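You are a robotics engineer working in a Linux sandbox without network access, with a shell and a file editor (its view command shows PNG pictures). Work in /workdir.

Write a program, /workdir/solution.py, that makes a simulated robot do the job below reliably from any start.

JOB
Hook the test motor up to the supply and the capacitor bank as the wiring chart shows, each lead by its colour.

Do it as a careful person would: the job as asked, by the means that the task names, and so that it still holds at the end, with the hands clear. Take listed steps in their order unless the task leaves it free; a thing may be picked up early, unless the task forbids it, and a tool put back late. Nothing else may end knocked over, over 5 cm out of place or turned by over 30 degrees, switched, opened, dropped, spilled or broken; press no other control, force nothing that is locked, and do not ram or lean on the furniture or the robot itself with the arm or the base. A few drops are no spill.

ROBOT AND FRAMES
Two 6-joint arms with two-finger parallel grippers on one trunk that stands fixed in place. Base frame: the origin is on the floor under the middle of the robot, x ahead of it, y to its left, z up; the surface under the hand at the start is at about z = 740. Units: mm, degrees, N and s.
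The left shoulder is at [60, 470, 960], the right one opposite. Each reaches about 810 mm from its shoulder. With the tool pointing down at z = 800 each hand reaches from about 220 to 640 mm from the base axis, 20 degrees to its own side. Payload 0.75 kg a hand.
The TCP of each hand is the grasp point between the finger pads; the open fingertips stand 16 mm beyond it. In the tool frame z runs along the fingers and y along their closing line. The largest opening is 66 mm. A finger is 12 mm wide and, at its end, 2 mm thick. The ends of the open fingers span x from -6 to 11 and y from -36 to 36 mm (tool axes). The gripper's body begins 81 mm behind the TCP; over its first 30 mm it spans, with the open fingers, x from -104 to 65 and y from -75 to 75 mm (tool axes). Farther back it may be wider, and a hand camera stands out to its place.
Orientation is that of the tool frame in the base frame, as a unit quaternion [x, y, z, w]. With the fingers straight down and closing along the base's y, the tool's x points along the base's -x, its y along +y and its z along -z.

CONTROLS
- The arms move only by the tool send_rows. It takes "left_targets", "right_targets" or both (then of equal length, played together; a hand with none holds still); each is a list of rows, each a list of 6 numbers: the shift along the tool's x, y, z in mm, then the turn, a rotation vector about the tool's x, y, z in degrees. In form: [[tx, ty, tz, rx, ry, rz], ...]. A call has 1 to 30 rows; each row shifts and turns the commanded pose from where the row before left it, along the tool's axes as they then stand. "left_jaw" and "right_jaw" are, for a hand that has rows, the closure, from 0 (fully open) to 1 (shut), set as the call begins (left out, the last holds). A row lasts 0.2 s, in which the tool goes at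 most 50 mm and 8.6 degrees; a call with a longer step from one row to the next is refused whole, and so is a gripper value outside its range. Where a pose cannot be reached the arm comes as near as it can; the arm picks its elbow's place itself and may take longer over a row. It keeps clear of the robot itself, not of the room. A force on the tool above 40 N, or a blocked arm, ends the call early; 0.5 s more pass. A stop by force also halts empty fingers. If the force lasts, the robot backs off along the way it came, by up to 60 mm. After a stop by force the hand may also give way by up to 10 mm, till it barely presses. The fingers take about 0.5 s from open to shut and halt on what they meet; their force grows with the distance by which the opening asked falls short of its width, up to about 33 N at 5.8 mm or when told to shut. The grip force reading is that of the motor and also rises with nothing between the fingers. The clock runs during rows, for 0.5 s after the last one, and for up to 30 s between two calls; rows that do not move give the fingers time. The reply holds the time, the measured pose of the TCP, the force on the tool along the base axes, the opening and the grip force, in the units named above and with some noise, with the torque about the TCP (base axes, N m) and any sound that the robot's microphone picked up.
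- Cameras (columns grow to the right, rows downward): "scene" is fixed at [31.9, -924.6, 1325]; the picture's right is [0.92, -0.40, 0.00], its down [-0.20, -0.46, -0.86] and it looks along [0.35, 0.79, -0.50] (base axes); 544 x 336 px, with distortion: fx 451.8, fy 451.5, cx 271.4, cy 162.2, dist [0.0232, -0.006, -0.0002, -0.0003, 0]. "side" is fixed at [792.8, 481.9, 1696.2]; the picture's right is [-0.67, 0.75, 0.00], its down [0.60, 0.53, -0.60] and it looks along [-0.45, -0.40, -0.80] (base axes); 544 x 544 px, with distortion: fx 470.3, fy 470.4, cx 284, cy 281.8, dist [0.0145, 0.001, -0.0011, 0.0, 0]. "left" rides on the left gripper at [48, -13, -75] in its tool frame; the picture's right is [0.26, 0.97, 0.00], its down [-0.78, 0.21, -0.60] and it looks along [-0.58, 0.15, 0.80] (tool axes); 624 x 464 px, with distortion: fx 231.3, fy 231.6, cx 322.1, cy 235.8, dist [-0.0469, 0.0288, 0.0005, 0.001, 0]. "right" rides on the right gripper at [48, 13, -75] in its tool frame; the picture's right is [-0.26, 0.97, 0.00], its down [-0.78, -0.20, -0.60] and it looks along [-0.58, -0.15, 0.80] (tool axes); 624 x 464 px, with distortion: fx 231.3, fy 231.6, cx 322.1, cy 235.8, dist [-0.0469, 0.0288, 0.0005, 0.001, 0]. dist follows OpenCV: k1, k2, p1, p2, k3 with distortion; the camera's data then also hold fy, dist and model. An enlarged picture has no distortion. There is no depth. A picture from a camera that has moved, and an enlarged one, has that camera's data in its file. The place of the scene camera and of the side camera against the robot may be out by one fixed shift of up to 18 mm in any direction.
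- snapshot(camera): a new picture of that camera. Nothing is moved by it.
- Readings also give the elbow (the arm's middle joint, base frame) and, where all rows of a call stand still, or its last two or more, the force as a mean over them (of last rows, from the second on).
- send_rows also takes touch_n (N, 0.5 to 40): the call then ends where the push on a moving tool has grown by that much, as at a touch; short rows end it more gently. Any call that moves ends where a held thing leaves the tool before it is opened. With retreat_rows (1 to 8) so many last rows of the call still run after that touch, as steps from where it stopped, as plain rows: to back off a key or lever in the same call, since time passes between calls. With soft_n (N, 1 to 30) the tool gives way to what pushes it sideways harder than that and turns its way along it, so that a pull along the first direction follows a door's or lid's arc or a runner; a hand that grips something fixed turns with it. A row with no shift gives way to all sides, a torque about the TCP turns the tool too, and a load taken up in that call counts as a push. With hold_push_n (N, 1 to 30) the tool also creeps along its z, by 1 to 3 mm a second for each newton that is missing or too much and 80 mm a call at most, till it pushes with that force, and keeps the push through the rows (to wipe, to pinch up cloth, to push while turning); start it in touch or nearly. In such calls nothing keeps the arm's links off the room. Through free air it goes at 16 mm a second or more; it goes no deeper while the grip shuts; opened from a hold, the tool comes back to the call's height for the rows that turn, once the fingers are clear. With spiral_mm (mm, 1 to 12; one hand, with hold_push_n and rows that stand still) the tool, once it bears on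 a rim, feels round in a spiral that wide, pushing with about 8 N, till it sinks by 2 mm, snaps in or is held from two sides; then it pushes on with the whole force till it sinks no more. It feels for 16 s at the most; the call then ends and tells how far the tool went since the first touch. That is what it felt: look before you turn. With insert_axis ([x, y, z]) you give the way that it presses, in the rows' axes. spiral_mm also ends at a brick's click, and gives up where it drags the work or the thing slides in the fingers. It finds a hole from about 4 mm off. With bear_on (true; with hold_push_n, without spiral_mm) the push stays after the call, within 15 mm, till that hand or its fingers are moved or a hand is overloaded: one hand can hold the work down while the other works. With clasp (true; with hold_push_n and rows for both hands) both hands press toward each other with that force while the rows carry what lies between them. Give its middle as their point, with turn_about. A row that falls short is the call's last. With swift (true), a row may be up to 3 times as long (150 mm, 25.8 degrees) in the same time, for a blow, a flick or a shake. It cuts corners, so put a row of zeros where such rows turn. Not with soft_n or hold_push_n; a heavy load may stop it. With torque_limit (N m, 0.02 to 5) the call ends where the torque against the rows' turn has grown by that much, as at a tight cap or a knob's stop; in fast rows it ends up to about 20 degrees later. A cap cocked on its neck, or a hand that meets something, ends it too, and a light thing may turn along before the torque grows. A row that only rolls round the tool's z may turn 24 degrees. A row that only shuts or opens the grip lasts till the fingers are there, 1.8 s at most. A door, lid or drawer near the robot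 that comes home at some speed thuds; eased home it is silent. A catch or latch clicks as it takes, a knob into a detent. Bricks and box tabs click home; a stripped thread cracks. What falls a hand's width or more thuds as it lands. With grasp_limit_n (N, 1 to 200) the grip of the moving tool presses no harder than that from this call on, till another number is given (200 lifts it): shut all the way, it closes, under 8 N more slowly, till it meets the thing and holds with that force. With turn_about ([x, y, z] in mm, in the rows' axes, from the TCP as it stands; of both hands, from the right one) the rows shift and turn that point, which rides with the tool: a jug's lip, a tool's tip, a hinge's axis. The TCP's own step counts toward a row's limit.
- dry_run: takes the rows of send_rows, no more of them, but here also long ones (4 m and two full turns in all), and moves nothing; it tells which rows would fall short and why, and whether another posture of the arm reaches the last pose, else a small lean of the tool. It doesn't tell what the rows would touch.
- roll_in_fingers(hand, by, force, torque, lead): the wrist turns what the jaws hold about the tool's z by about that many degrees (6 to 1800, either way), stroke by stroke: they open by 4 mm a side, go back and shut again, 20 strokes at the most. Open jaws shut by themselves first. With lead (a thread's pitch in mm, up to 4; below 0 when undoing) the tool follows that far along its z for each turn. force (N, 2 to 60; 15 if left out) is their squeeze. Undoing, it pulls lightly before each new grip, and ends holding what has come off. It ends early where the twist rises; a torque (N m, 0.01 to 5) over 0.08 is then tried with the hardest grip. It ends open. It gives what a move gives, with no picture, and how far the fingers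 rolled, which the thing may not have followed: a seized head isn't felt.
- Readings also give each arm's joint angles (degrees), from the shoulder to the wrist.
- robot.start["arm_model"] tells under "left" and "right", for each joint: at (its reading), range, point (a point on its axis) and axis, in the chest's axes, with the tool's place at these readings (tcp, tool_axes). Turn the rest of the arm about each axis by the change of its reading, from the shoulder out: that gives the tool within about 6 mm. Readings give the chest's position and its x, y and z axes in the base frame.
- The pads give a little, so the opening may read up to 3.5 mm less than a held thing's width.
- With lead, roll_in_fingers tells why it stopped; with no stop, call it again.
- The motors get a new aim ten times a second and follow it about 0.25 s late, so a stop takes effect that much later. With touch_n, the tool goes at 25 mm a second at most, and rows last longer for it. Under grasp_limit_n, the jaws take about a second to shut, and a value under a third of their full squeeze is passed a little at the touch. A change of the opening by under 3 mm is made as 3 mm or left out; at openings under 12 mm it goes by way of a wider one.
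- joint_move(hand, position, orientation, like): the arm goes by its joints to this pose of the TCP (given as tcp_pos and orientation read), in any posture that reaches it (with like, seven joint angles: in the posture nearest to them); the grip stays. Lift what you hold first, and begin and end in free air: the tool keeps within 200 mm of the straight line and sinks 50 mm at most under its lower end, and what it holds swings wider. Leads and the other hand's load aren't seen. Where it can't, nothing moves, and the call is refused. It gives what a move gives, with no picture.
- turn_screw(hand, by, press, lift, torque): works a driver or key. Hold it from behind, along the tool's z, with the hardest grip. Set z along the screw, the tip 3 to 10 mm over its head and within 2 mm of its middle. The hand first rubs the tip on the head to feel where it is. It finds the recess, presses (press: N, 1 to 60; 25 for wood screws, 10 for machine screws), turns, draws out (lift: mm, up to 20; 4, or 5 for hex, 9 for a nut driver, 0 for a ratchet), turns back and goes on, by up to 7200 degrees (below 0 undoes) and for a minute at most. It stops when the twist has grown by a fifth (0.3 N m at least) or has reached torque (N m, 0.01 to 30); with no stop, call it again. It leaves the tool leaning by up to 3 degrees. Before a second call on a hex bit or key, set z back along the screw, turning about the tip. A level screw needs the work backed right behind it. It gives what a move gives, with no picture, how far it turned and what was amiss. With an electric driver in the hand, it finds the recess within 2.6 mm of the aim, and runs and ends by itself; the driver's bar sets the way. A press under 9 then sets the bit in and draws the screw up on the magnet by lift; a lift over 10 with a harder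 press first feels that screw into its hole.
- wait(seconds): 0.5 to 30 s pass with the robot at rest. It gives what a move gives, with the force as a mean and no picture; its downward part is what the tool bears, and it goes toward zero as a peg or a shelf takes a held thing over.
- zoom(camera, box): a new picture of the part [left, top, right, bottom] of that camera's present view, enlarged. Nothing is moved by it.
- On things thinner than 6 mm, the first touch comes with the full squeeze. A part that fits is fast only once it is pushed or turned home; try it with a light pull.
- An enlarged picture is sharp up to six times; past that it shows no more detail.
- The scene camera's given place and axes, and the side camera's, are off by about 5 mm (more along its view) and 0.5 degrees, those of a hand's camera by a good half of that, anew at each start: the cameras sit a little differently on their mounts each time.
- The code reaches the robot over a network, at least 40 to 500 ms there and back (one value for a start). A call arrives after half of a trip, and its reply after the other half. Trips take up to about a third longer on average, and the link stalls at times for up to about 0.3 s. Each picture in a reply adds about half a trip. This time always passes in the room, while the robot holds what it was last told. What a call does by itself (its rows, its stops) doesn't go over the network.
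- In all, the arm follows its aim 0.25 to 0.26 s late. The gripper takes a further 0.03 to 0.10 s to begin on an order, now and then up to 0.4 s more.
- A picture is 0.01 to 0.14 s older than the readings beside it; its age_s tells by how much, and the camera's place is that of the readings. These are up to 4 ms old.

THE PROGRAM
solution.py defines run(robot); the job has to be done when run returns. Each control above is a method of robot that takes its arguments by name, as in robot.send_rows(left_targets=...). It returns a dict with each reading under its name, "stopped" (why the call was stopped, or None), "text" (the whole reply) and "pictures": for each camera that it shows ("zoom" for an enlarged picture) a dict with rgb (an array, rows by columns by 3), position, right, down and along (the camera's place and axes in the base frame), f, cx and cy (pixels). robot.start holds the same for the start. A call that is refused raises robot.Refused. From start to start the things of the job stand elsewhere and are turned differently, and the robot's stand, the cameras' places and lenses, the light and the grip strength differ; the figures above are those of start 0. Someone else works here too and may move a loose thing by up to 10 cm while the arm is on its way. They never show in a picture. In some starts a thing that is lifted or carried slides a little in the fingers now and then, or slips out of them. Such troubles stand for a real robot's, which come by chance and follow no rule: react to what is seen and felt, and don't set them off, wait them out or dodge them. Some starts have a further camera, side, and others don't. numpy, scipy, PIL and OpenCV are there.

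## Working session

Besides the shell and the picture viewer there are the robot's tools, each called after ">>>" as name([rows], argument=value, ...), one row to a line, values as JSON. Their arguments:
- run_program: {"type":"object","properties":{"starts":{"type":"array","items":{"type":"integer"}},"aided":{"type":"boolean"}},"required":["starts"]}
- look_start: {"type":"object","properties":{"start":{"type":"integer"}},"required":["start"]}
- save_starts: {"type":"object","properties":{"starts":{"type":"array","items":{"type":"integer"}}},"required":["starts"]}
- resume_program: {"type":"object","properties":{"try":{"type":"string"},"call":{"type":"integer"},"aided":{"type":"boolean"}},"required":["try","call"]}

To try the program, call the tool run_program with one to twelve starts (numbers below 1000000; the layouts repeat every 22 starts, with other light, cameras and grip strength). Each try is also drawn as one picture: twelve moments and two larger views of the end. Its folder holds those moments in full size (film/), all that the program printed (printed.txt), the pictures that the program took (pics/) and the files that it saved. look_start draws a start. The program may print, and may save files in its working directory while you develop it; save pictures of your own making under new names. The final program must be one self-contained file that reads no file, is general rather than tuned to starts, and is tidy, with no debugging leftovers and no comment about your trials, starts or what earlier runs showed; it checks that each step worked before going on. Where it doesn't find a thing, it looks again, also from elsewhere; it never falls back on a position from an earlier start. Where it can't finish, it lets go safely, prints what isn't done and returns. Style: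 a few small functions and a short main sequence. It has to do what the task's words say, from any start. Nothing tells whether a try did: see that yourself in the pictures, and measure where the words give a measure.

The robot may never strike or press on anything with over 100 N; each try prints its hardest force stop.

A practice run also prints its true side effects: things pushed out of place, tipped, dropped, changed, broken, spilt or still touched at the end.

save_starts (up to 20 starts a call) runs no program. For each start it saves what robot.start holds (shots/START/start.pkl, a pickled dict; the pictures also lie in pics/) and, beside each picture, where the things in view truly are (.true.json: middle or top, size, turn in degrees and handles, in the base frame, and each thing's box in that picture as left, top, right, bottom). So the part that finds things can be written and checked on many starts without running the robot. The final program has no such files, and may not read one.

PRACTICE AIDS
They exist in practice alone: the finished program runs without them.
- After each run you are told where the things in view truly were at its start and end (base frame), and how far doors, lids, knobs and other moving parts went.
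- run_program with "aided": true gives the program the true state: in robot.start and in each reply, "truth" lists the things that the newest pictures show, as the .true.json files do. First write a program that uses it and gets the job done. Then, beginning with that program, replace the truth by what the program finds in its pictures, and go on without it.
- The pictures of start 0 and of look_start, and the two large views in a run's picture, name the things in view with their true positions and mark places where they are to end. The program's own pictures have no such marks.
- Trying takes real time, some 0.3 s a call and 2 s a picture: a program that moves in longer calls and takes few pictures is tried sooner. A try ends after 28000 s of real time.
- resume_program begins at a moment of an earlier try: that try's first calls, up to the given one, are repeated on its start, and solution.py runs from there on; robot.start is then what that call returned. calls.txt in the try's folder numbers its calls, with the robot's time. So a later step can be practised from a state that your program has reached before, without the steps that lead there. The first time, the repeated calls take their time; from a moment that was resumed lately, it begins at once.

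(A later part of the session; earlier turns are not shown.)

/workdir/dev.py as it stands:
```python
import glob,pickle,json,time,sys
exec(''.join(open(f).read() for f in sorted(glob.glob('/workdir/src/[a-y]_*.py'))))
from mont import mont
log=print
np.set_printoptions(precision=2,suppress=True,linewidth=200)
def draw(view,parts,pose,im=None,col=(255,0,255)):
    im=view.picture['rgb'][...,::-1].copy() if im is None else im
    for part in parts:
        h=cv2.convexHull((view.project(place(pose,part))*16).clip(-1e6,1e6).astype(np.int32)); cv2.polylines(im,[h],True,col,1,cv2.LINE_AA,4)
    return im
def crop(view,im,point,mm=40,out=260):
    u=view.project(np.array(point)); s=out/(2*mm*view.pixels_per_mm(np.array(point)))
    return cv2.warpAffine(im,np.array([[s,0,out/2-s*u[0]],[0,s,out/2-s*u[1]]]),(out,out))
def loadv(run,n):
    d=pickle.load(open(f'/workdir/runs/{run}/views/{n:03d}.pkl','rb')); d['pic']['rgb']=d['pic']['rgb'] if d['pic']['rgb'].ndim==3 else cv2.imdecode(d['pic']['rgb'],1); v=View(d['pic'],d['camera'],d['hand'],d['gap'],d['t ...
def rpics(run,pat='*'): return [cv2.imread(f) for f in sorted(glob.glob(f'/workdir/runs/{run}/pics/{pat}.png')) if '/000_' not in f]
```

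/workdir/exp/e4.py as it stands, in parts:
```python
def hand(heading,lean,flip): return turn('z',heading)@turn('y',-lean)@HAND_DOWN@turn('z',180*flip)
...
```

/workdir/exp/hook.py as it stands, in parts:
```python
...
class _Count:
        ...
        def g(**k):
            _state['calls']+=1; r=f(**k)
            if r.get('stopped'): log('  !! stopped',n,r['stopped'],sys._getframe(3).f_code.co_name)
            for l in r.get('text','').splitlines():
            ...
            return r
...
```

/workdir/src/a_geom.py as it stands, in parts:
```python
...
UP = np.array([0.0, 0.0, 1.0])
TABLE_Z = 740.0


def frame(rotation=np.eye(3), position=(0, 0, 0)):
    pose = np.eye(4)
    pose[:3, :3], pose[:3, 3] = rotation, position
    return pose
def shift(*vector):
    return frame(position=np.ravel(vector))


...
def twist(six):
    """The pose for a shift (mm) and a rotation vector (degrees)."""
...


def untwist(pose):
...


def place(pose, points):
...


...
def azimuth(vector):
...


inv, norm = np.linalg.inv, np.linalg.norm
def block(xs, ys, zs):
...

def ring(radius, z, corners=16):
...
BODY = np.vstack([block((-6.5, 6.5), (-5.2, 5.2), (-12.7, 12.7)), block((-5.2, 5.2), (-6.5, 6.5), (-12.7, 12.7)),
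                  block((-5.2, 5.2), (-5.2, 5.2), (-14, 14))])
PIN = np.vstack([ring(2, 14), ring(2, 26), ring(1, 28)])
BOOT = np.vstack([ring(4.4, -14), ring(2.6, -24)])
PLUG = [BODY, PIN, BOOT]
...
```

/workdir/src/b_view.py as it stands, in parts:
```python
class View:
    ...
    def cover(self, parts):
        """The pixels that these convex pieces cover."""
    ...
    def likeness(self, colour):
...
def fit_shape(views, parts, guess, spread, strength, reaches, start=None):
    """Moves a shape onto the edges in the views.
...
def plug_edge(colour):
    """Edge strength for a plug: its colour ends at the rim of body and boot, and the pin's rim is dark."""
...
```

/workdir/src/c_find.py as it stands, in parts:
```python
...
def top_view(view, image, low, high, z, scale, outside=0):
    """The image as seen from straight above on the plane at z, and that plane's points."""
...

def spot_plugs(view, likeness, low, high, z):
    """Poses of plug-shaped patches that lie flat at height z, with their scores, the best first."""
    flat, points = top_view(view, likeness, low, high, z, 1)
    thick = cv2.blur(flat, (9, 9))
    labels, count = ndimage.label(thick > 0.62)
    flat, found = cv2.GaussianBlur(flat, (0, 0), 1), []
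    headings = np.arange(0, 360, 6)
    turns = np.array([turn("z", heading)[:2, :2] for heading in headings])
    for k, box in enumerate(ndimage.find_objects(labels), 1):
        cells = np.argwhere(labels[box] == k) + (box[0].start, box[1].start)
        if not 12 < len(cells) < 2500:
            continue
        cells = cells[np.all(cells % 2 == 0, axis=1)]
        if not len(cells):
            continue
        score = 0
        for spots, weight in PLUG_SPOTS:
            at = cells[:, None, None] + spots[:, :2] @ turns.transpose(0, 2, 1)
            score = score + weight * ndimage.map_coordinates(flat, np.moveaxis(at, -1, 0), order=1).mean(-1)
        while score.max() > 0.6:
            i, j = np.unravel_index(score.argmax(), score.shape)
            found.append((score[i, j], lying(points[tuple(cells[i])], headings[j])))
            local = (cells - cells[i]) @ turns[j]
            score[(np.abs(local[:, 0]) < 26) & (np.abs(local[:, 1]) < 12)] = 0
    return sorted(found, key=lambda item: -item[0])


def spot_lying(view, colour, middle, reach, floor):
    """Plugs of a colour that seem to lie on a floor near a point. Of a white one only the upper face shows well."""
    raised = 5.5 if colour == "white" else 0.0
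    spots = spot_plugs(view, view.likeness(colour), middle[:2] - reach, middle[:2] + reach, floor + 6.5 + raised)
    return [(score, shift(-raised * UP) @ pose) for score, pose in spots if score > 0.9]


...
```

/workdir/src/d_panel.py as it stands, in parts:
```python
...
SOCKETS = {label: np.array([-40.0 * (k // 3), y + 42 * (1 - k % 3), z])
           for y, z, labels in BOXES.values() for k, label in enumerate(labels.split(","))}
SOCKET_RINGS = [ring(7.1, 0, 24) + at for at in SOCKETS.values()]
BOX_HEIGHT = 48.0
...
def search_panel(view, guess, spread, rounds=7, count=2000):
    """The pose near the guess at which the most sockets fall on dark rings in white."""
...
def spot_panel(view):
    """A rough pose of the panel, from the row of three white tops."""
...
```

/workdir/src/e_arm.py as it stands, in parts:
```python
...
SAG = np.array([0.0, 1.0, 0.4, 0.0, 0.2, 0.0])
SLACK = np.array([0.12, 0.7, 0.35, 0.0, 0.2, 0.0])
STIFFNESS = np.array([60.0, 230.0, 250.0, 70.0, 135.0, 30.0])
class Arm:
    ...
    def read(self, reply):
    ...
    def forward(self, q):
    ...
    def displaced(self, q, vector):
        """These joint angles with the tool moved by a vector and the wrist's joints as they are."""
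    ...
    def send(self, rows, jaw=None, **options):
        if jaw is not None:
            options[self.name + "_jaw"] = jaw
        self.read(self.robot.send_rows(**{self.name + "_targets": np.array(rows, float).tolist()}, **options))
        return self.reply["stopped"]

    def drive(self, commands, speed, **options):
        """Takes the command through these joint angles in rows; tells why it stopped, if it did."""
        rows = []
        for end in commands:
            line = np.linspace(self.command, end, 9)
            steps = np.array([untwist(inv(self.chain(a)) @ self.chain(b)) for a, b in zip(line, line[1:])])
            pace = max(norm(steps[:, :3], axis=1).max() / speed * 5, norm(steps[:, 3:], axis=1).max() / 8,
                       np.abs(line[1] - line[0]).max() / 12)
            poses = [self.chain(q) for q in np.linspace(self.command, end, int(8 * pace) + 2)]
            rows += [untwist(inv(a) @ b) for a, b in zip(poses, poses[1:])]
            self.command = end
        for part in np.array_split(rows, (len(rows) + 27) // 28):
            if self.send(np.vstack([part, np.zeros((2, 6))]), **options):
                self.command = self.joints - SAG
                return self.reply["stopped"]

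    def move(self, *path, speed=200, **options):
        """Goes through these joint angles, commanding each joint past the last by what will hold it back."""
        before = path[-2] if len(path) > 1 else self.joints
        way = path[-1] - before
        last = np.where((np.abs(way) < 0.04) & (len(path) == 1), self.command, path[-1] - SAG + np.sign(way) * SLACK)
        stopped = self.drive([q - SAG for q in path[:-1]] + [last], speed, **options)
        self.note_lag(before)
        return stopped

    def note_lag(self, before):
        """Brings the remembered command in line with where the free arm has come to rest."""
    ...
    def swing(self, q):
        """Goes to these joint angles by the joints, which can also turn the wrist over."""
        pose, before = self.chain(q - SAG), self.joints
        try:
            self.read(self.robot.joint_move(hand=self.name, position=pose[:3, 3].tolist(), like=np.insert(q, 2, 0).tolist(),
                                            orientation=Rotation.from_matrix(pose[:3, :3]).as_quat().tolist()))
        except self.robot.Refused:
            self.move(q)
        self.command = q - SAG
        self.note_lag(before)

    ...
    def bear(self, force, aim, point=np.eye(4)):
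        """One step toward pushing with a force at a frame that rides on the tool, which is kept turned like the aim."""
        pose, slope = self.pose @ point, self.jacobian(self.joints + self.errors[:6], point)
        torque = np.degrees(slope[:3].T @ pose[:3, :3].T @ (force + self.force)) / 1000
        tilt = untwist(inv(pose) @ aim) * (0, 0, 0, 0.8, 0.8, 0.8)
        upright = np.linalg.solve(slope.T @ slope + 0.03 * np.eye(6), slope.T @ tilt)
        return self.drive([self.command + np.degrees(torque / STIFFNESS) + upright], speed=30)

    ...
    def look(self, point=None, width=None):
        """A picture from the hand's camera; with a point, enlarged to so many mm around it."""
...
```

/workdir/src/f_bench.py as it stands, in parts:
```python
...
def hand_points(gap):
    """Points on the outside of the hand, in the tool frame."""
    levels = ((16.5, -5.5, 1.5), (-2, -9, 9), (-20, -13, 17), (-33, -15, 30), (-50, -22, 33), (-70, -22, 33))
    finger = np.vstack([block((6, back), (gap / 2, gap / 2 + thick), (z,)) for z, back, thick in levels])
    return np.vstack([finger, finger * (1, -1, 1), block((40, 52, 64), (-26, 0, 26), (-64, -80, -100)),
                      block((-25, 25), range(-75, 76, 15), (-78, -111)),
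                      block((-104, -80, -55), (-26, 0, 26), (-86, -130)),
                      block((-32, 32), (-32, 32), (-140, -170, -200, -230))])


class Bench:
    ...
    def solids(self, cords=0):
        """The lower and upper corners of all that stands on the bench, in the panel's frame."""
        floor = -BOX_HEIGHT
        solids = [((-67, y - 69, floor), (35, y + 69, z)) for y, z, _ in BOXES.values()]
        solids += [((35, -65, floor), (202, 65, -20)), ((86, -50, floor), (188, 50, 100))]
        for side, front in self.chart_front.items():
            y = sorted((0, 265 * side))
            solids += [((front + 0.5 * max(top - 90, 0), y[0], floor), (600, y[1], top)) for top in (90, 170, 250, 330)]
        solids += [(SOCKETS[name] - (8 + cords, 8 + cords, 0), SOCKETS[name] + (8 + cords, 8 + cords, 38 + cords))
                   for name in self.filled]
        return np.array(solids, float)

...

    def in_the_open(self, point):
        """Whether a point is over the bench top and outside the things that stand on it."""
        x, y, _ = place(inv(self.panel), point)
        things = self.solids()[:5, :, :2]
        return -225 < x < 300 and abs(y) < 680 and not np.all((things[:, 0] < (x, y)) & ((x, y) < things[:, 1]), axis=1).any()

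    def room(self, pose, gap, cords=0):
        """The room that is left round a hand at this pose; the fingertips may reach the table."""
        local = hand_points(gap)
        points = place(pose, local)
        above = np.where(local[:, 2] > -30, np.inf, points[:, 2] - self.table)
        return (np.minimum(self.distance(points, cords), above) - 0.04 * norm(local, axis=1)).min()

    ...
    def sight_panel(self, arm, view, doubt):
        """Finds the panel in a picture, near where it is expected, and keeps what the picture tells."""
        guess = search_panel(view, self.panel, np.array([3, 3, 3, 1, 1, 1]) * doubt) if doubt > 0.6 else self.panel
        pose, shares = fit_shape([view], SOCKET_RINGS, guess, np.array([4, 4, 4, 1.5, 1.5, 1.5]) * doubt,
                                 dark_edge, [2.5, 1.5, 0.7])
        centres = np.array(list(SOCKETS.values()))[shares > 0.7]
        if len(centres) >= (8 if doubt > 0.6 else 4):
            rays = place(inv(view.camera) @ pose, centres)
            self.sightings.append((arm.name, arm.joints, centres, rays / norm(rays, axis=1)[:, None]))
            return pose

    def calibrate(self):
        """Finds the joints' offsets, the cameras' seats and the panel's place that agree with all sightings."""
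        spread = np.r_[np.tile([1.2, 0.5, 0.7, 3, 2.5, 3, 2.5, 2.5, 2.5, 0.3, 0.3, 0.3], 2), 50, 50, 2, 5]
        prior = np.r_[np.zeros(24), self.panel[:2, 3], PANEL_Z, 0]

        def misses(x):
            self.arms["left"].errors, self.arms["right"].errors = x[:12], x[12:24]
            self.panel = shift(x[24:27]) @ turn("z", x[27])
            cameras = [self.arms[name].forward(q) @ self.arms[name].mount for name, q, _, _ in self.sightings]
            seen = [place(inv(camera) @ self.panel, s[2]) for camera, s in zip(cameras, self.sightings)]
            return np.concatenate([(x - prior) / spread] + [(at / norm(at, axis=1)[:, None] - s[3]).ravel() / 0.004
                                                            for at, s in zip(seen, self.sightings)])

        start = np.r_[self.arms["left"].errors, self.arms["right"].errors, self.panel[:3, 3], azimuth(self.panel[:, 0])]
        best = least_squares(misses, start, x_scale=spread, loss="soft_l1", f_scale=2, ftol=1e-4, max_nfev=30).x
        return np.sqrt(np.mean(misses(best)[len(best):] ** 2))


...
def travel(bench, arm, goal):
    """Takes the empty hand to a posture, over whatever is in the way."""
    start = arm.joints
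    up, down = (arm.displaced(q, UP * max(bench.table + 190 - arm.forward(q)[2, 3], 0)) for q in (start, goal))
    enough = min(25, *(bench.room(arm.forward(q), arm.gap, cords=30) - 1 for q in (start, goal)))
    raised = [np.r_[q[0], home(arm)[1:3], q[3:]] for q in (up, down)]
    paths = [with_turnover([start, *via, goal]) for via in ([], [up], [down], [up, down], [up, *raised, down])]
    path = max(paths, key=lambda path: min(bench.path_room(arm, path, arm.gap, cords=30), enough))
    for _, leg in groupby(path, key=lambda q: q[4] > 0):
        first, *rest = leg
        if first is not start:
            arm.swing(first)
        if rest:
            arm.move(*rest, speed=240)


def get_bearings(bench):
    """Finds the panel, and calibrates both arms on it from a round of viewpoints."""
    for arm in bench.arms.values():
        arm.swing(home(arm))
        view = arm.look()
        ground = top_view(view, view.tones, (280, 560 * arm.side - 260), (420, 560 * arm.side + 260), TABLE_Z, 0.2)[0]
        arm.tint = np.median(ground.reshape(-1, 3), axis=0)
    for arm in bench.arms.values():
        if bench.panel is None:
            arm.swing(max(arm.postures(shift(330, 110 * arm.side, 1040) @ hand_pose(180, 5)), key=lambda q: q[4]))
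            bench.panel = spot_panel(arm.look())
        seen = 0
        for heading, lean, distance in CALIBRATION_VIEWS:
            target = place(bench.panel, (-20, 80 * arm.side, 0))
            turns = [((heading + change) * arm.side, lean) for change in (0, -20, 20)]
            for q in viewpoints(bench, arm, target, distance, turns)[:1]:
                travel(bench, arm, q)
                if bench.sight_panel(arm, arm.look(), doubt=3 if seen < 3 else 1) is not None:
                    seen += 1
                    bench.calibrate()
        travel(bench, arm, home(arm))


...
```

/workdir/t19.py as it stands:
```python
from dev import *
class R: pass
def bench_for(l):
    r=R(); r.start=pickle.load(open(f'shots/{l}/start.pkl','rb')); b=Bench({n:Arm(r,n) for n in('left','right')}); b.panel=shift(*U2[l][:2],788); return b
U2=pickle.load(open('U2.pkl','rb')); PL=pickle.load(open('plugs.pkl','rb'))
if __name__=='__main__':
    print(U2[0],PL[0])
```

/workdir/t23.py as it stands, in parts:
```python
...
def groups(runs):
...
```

```bash
cd /workdir && cp -r src src_015 && python3 - <<'E'
import re
def sub(f,a,b,n=1):
    s=open(f).read(); assert a in s,(f,a); open(f,'w').write(s.replace(a,b,n))
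sub('src/a_geom.py','''PIN = np.vstack([ring(2, 14), ring(2, 26), ring(1, 28)])
BOOT = np.vstack([ring(4.4, -14), ring(2.6, -24)])''','''PIN = np.vstack([ring(1.55, 14), ring(1.55, 26), ring(1, 28)])
BOOT = np.vstack([ring(4.5, -14), ring(2.7, -24)])''')
sub('src/a_geom.py','''TABLE_Z = 740.0
''','''TABLE_Z = 740.0


class Setback(Exception):
    """A step did not work out and has to be begun again."""
''')
s=open('src/c_find.py').read()
s=s.replace('''def spot_plugs(view, likeness, low, high, z):
    """Poses of plug-shaped patches that lie flat at height z, with their scores, the best first."""
    flat, points = top_view(view, likeness, low, high, z, 1)
''','''def spot_plugs(flat, points):
    """Poses of plug-shaped patches in a view from above, with their scores."""
''').replace("    return sorted(found, key=lambda item: -item[0])\n","    return found\n")
s=s[:s.index('def spot_lying')]+'''def spot_lying(views, colour, middle, reach, floors):
    """Plugs of a colour that seem to lie on one of the floors near a point, as (score, pose), the best first."""
    spots = []
    raised = 5.5 if colour == "white" else 0.0  # of a white plug only the upper face shows well
    for floor in floors:
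        tops = [top_view(view, view.likeness(colour), middle[:2] - reach, middle[:2] + reach, floor + 6.5 + raised, 1)
                for view in views]
        spots += spot_plugs(np.mean([flat for flat, _ in tops], axis=0), tops[0][1])
    return sorted([(score, shift(-raised * UP) @ pose) for score, pose in spots if score > 0.8], key=lambda s: -s[0])


def filled_with(view, colour, pose):
    """How much of a plug's body at this pose has a colour."""
    body = view.cover([place(pose, 0.8 * BODY)]) * (1 - view.hidden)
    return (view.likeness(colour) * body).sum() / (body.sum() + 1)


def measure_lying(views, colour, score, guess, spread=(4, 3, 3, 6, 12, 10)):
    """The pose of a plug that was spotted, if its outline and its colour bear that out."""
    pose, shares = fit_shape(views, PLUG, guess, spread, plug_edge(colour), (3, 1.8, 1, 0.6))
    own, dark = (np.mean([filled_with(view, name, pose) for view in views]) for name in (colour, "black"))
    log('    lying', colour, [v.n for v in views], pose[:3, 3], azimuth(pose[:, 2]), 'tilt', np.degrees(np.arcsin(pose[2, 2])), 'score', score, shares, own, dark)
    if score + shares @ (0.6, 0.15, 0.25) > 1.55 and own > max(0.35, dark - 0.01):
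        return pose
'''
open('src/c_find.py','w').write(s)

sub('src/e_arm.py','SLACK = np.array([0.12, 0.7, 0.35, 0.0, 0.2, 0.0])','SLACK = np.array([0.08, 0.55, 0.27, 0.0, 0.1, 0.0])')
sub('src/e_arm.py','''        return self.reply["stopped"]

    def drive(self, commands, speed, **options):
        """Takes the command through these joint angles in rows; tells why it stopped, if it did."""''','''        self.check()

    def check(self):
        if self.reply["stopped"]:
            self.command = self.joints - SAG
            raise Setback(self.reply["stopped"])

    def drive(self, commands, speed):
        """Takes the command through these joint angles in rows."""''')
sub('src/e_arm.py','''            if self.send(np.vstack([part, np.zeros((2, 6))]), **options):
                self.command = self.joints - SAG
                return self.reply["stopped"]

    def move(self, *path, speed=200, **options):''','''            self.send(np.vstack([part, np.zeros((2, 6))]))

    def move(self, *path, speed=200):''')
sub('src/e_arm.py','''        stopped = self.drive([q - SAG for q in path[:-1]] + [last], speed, **options)
        self.note_lag(before)
        return stopped
''','''        self.drive([q - SAG for q in path[:-1]] + [last], speed)
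        self.note_lag(before)
''')
sub('src/e_arm.py','''            self.move(q)
        self.command = q - SAG''','''            self.move(q)
        self.check()
        self.command = q - SAG''')
sub('src/e_arm.py','        return self.drive([self.command + np.degrees','        self.drive([self.command + np.degrees')
E
cat > t27.py <<'E'
from t23 import *
GS=[(r,[loadv(r,n) for n in G[:5]],G) for r,G in groups(['015_start0','015_start2','015_start5','015_start20']) if len(G)>=2]
ST=[(0,0,z,0,p,0) for z in (0,-4,4) for p in (0,-14,14)]
for spread,starts,reach in (((2.5,1.5,4,1.5,6,1.5),ST[:1],(4,2,1,.5,.4)),((2.5,1.5,4,1.5,8,1.5),ST,(3,1.5,.8,.5,.4)),((2.5,1.5,4,1.5,8,1.5),[(x,0,z,0,0,0) for x in (0,-4,4) for z in (0,-5,5)],(3,1.5,.8,.5,.4))):
    dev=[];S=[];t=time.time()
    for r,V,G in GS:
        out=[]; h0=V[0].d['loc']['held']; c=V[0].d['loc']['colour']; sh_=[]
        for v in V:
            v.hidden[:]=0; v.maps={}; g=v.hand@h0
            P,sh=max([fit_shape([v],PLUG,g,spread,plug_edge(c),reach,g@twist(s)) for s in starts],key=lambda f:f[1]@(1,.4,.5)); out.append(untwist(inv(v.hand@h0@shift(0,0,28))@P@shift(0,0,28))); S.append(sh); sh_.append(sh@(1,.4,.5))
        out=np.array(out); dev.append(out-np.median(out,0))
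        if len(starts)>1 and starts is ST: print(r,c,G[0],'x',out[:,0],'pitch',out[:,4].round(),'z',out[:,2].round(1),np.round(sh_,1))
    D=np.vstack(dev); print(len(starts),'rms',np.sqrt((D**2).mean(0)),'shares',np.mean(S,0),np.min(S,0),time.time()-t)
E
python3 t27.py
```

```text
1 rms [0.84 0.3  0.78 0.54 1.8  0.66] shares [0.68 0.46 0.8 ] [0.42 0.   0.12] 1.8413240909576416
015_start0 red 24 x [0.75 0.43 0.95] pitch [1. 0. 1.] z [-1.8 -1.9 -2. ] [1.2 1.2 1.3]
015_start0 red 36 x [ 0.21 -1.48  0.14] pitch [ 0. -4. -1.] z [-1.1 -1.4 -1.2] [1.3 1.2 1.4]
015_start0 blue 46 x [ 0.12 -2.19  0.03] pitch [-1. -5. -1.] z [0.6 0.5 0.5] [1.5 1.3 1.5]
015_start0 blue 55 x [-5.17 -4.39 -4.46 -4.17 -4.19] pitch [-12. -12. -13. -12. -12.] z [0.5 0.1 0.1 0.1 0.2] [1.5 1.3 1.3 1.2 1.3]
015_start0 green 80 x [-1.45 -0.98 -1.72  0.07 -1.43] pitch [-1. -2. -3. -0. -3.] z [-2.8 -2.8 -2.8 -2.8 -2.9] [1.2 1.2 1.4 1.3 1.4]
015_start0 yellow 105 x [-4.51 -4.53 -4.69 -4.55 -4.64] pitch [-3. -5. -5. -5. -4.] z [-0.4 -0.8 -0.8 -0.8 -0.8] [1.2 1.5 1.4 1.4 1.4]
015_start2 red 24 x [0.85 0.38 0.92] pitch [ 0. -0.  0.] z [-2.8 -2.9 -2.9] [1.3 1.4 1.3]
015_start2 red 33 x [-2.78 -3.77 -2.92 -3.25 -2.21] pitch [-13. -14. -12. -13. -11.] z [-1.2 -1.5 -1.4 -1.5 -1.4] [1.3 1.3 1.3 1.3 1.4]
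015_start2 blue 47 x [ 0.17 -0.31  0.05] pitch [-0. -2. -1.] z [-2.4 -2.6 -2.6] [1.3 1.5 1.4]
015_start2 blue 57 x [ 0.9  -0.08 -0.3 ] pitch [-1. -3. -4.] z [0.7 0.5 0.4] [1.3 1.3 1.4]
015_start2 yellow 106 x [-0.95 -2.64] pitch [-0.  9.] z [-1.9 -1.2] [1.4 0.9]
015_start5 red 23 x [0.53 0.47 0.47] pitch [1. 1. 1.] z [-3.3 -3.4 -3.4] [1.2 1.4 1.3]
015_start5 red 32 x [-4.27 -3.84 -4.1  -3.83 -4.42] pitch [-4. -4. -6. -4. -6.] z [-0.5 -0.8 -1.  -0.8 -0.9] [1.2 1.2 1.2 1.2 1.2]
015_start5 blue 63 x [-2.6  -3.73 -4.47 -6.08 -4.92] pitch [ 2. -1. -3. -6. -3.] z [ 0.5  0.3  0.2 -0.   0.1] [1.7 1.2 1.3 1.3 1.3]
015_start5 blue 82 x [-0.86 -3.47 -2.72 -5.71 -8.77] pitch [  0.  -4.  -2.  -7. -13.] z [ 0.2  0.3  0.3  0.1 -0.1] [1.4 1.4 1.3 1.2 1.3]
015_start20 red 30 x [2.41 0.89 2.42 1.86 3.31] pitch [ 1. -2.  1. -0.  2.] z [-4.3 -4.4 -4.5 -4.6 -4.7] [1.3 1.1 1.2 1.1 1.1]
015_start20 blue 52 x [-0.81 -3.95  0.44] pitch [-2. -8.  0.] z [-3.1 -3.5 -3. ] [1.4 1.3 1.3]
015_start20 blue 62 x [-3.14 -2.57 -1.65 -0.36  1.37] pitch [-6. -5. -5. -2.  1.] z [-0.1 -1.4 -1.4 -1.4 -1.4] [1.4 1.2 1.3 1.3 1.3]
015_start20 green 93 x [ 0.11 -1.19  0.5 ] pitch [ 0. -3. -1.] z [-3.  -3.3 -3.3] [1.1 1.3 1.1]
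015_start20 yellow 111 x [6.38 5.82 6.02 5.29 8.99] pitch [0. 1. 1. 0. 6.] z [ 0.1  0.2  0.1 -0.2 -1. ] [1.5 1.3 1.2 1.2 1.2]
9 rms [1.14 0.3  0.23 0.5  2.11 0.57] shares [0.7  0.48 0.81] [0.44 0.04 0.52] 10.952141284942627
9 rms [0.85 0.3  0.25 0.51 1.92 0.58] shares [0.7  0.48 0.82] [0.44 0.04 0.54] 11.45911955833435
```

```bash
cd /workdir && python3 - <<'E'
def sub(f,a,b,n=1):
    s=open(f).read(); assert a in s,(f,a); open(f,'w').write(s.replace(a,b,n))
f='src/f_bench.py'
sub(f,'''                      block((-104, -80, -55), (-26, 0, 26), (-86, -130)),
''','''                      *(block((x,), (-24, 0, 24), (z,)) for x, z in ((-55, -84), (-80, -86), (-104, -92), (-115, -117), (-78, -136))),
''')
sub(f,'''        solids += [((35, -65, floor), (202, 65, -20)), ((86, -50, floor), (188, 50, 100))]
''','''        solids += [((75, -65, floor), (202, 65, -43)), ((35, -55, floor), (100, 0, -25)), ((88, -48, floor), (186, 48, 100))]
''')
sub(f,'''    def in_the_open(self, point):
        """Whether a point is over the bench top and outside the things that stand on it."""
        x, y, _ = place(inv(self.panel), point)
        things = self.solids()[:5, :, :2]
        return -225 < x < 300 and abs(y) < 680 and not np.all((things[:, 0] < (x, y)) & ((x, y) < things[:, 1]), axis=1).any()
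''','''    def floor(self, point):
        """The height of what a thing at this place would lie on."""
        at = place(inv(self.panel), point)[:2]
        tops = [high[2] for low, high in self.solids()[:6] if np.all(low[:2] < at) and np.all(at < high[:2])]
        return self.panel[2, 3] + max(tops, default=-BOX_HEIGHT)

    def within(self, point):
        x, y, _ = place(inv(self.panel), point)
        return -230 < x < 300 and abs(y) < 680
''')
sub(f,'''        points = place(pose, local)
        above''','''        points = place(pose, local) + 10 * UP * (local[:, 2:] > 0)
        above''')
sub(f,'''        guess = search_panel(view, self.panel, np.array([3, 3, 3, 1, 1, 1]) * doubt) if doubt > 0.6 else self.panel
        pose, shares = fit_shape([view], SOCKET_RINGS, guess, np.array([4, 4, 4, 1.5, 1.5, 1.5]) * doubt,
                                 dark_edge, [2.5, 1.5, 0.7])
        centres = np.array(list(SOCKETS.values()))[shares > 0.7]
        if len(centres) >= (8 if doubt > 0.6 else 4):
            rays = place(inv(view.camera) @ pose, centres)
            self.sightings.append((arm.name, arm.joints, centres, rays / norm(rays, axis=1)[:, None]))
            return pose
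''','''        guess = search_panel(view, self.panel, np.array([3, 3, 3, 1, 1, 1]) * doubt)
        fits = [fit_shape([view], SOCKET_RINGS, guess @ shift(x, y, 0), np.array([4, 4, 4, 1.5, 1.5, 1.5]) * doubt,
                          dark_edge, (3.5, 2.5, 1.5, 0.7)) for x, y in product((0, -40, 40), (0, -42, 42))]
        (_, rival), (pose, shares) = sorted(fits, key=lambda fit: (fit[1] > 0.7).sum())[-2:]
        centres = np.array(list(SOCKETS.values()))[shares > 0.7]
        log('  sight', arm.name, view.n, len(centres), (rival > 0.7).sum())
        if len(centres) < max(8, (rival > 0.7).sum() + 2):
            return
        rays = place(inv(view.camera) @ pose, centres)
        self.sightings.append((arm.name, arm.joints, centres, rays / norm(rays, axis=1)[:, None]))
        if self.calibrate() > 0.6:
            log('  dropped')
            self.sightings.pop()
            self.calibrate()
''')
sub(f,'''    up, down = (arm.displaced(q, UP * max(bench.table + 190 - arm.forward(q)[2, 3], 0)) for q in (start, goal))
''','''    up, down = (arm.displaced(q, UP * max(bench.table + 220 - arm.forward(q)[2, 3], 0)) for q in (start, goal))
''')
sub(f,'''for via in ([], [up], [down], [up, down], [up, *raised, down])]''','''for via in ([up, down], [up, *raised, down])]''')
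sub(f,'''        seen = 0
''','')
sub(f,'''                if bench.sight_panel(arm, arm.look(), doubt=3 if seen < 3 else 1) is not None:
                    seen += 1
                    bench.calibrate()
''','''                seen = sum(name == arm.name for name, *_ in bench.sightings)
                bench.sight_panel(arm, arm.look(), doubt=3 if seen < 3 else 1)
''')
sub(f,'''        return np.sqrt(np.mean(misses(best)[len(best):] ** 2))''','''        return np.sqrt(np.mean(misses(best) ** 2))''')
E
cat > t28.py <<'E'
from t19 import *
for r in ['015_start0','015_start2','015_start5','015_start20']:
    b=bench_for(int(r.split('start')[1])); b.panel=None
    import builtins
    for n in range(2,19):
        v=loadv(r,n); v.n=n; a=b.arms[v.d['arm']]
        if v.d['caller']!='get_bearings': continue
        a.joints=v.d['q']; v.camera=a.pose@a.mount; v.hand=a.pose; v.tint=v.d['tint']
        if b.panel is None: b.panel=spot_panel(v); print(r,b.panel[:3,3]); continue
        t=time.time(); b.sight_panel(a,v,3 if sum(s[0]==a.name for s in b.sightings)<3 else 1); print('     ',b.panel[:3,3],round(b.calibrate(),2) if b.sightings else None,round(time.time()-t,1))
    print([a.errors for a in b.arms.values()])
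E
python3 t28.py | paste - - | cut -c1-200
```

```text
015_start0 [354. -80. 788.]	  sight left 3 12 8
      [348.05 -51.77 787.86] 0.16 0.7	  sight left 4 11 8
      [348.02 -49.8  788.16] 0.16 0.6	  sight left 5 12 8
      [346.21 -49.3  788.03] 0.16 0.6	  sight left 6 15 11
      [345.46 -48.23 788.1 ] 0.18 0.6	  sight left 7 14 10
      [345.52 -48.13 787.95] 0.19 0.7	  sight left 8 18 12
      [345.27 -48.12 787.96] 0.18 0.6	  sight left 9 16 12
      [344.95 -47.77 787.67] 0.2 0.6	  sight left 10 15 10
      [345.75 -48.16 786.89] 0.23 0.6	  sight right 11 17 12
      [349.61 -45.96 786.77] 0.23 0.8	  sight right 12 10 7
      [346.8  -47.55 786.87] 0.23 0.8	  sight right 13 12 8
      [346.36 -47.83 786.97] 0.22 0.8	  sight right 14 15 11
      [346.67 -47.81 787.4 ] 0.22 0.6	  sight right 15 18 12
      [346.59 -48.15 788.54] 0.24 0.6	  sight right 16 18 12
      [346.88 -48.05 788.68] 0.24 0.6	  sight right 17 14 10
      [346.5  -48.31 788.87] 0.24 0.8	  sight right 18 14 10
      [346.81 -48.14 788.79] 0.24 0.7	[array([-0.12,  0.14, -0.18, -1.41,  3.18, -0.73,  1.82, -0.8 , -0.22, -0.34,  0.03,  0.  ]), array([-0.92, -0.33, -0.39,  3.43,  2.02, -1.32, -1.18, -2.51, -1.1 
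015_start2 [406.  84. 788.]	  sight left 3 17 12
      [406.52  42.89 787.83] 0.2 0.7	  sight left 4 12 8
      [415.31  41.38 788.13] 0.23 0.6	  sight left 5 11 8
      [416.05  39.28 788.26] 0.23 0.6	  sight left 6 14 10
      [415.59  40.6  789.25] 0.26 0.6	  sight left 7 18 12
      [414.6   41.07 790.78] 0.25 0.7	  sight left 8 18 12
      [415.72  40.45 790.69] 0.29 0.6	  sight left 9 16 12
      [415.54  40.64 790.49] 0.33 0.6	  sight left 10 12 9
      [415.66  40.53 790.17] 0.32 0.7	  sight right 11 11 8
      [414.72  39.82 790.05] 0.32 0.7	  sight right 12 10 7
      [410.46  36.37 789.92] 0.32 0.7	  sight right 13 11 8
      [411.56  37.27 789.91] 0.31 0.8	  sight right 14 15 11
      [412.28  37.91 789.88] 0.31 0.7	  sight right 15 18 12
      [411.82  37.53 789.93] 0.29 0.7	  sight right 16 18 12
      [412.02  37.73 790.21] 0.29 0.8	  sight right 17 16 12
      [411.9   37.65 790.06] 0.28 0.7	  sight right 18 13 10
      [412.08  37.8  789.94] 0.28 0.7	[array([ 0.4 , -0.07, -0.65,  2.51, -4.1 ,  1.82,  1.22, -1.91, -3.29, -0.45,  0.03, -0.02]), array([-2.17, -0.73,  0.53,  0.07,  1.79, -2.11,  2.42, -0.94,  0.23
015_start5 [454. -24. 788.]	  sight left 3 14 10
      [455.02 -55.67 787.78] 0.14 0.7	  sight left 4 10 8
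      [447.91 -60.51 787.42] 0.18 0.6	  sight left 5 13 9
      [446.18 -62.02 787.34] 0.17 0.5	  sight left 6 17 12
      [445.46 -61.55 787.12] 0.17 0.6	  sight left 7 10 7
      [445.04 -61.4  787.12] 0.16 0.7	  sight left 8 17 12
      [444.75 -61.27 787.01] 0.16 0.6	  sight left 9 11 8
      [444.9  -61.33 786.73] 0.16 0.6	  sight right 10 17 11
      [451.23 -56.75 786.47] 0.17 0.7	  sight right 11 10 7
      [453.03 -55.44 786.49] 0.17 0.8	  sight right 12 12 8
      [456.95 -52.4  786.88] 0.19 0.6	  sight right 13 12 8
      [456.95 -52.29 787.12] 0.19 0.6	  sight right 14 15 10
      [456.56 -52.74 788.92] 0.22 0.8	  sight right 15 16 11
      [456.41 -52.8  789.27] 0.22 0.6	  sight right 16 6 4
      [456.41 -52.8  789.27] 0.22 0.5	  sight right 17 17 12
      [457.22 -52.4  789.23] 0.22 0.8	[array([-1.43, -0.34, -0.04,  3.68, -1.09, -4.05,  1.  ,  1.35, -0.78,  0.09, -0.16, -0.09]), array([ 0.32, -0.19, -0.34, -1.23, -0.85,  4.17,  2.3 , -0.36, -4.22
015_start20 [442.   0. 788.]	  sight left 3 12 8
      [449.83   0.78 787.77] 0.05 0.5	  sight left 4 11 8
      [452.89   0.62 787.84] 0.07 0.6	  sight left 5 11 8
      [453.99  -1.35 787.87] 0.1 0.5	  sight left 6 15 11
      [454.08  -0.67 788.01] 0.1 0.7	  sight left 7 17 12
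      [453.29  -0.31 788.34] 0.11 0.6	  sight left 8 12 9
      [452.93  -0.27 788.31] 0.11 0.5	  sight left 9 16 12
      [452.79  -0.23 788.29] 0.1 0.6	  sight left 10 13 10
      [453.08  -0.29 787.95] 0.12 0.6	  sight right 11 12 8
      [448.89  -3.8  787.96] 0.13 0.7	  sight right 12 11 8
      [451.68  -1.55 787.71] 0.15 0.7	  sight right 13 11 8
      [450.87  -2.21 787.72] 0.15 0.6	  sight right 14 15 11
      [451.2   -1.97 787.62] 0.15 0.7	  sight right 15 18 12
      [450.94  -2.24 787.56] 0.15 0.6	  sight right 16 12 9
      [450.94  -2.27 787.52] 0.14 0.6	  sight right 17 16 12
      [450.45  -2.65 787.45] 0.15 0.8	  sight right 18 13 10
      [450.81  -2.27 787.17] 0.15 0.7	[array([ 0.33,  0.2 , -0.11,  0.03, -0.2 ,  1.35, -0.5 ,  1.19, -2.85, -0.08, -0.1 , -0.08]), array([ 1.09, -0.05,  0.3 , -3.32, -0.39,  1.63,  0.44,  0.27,  0.83
```

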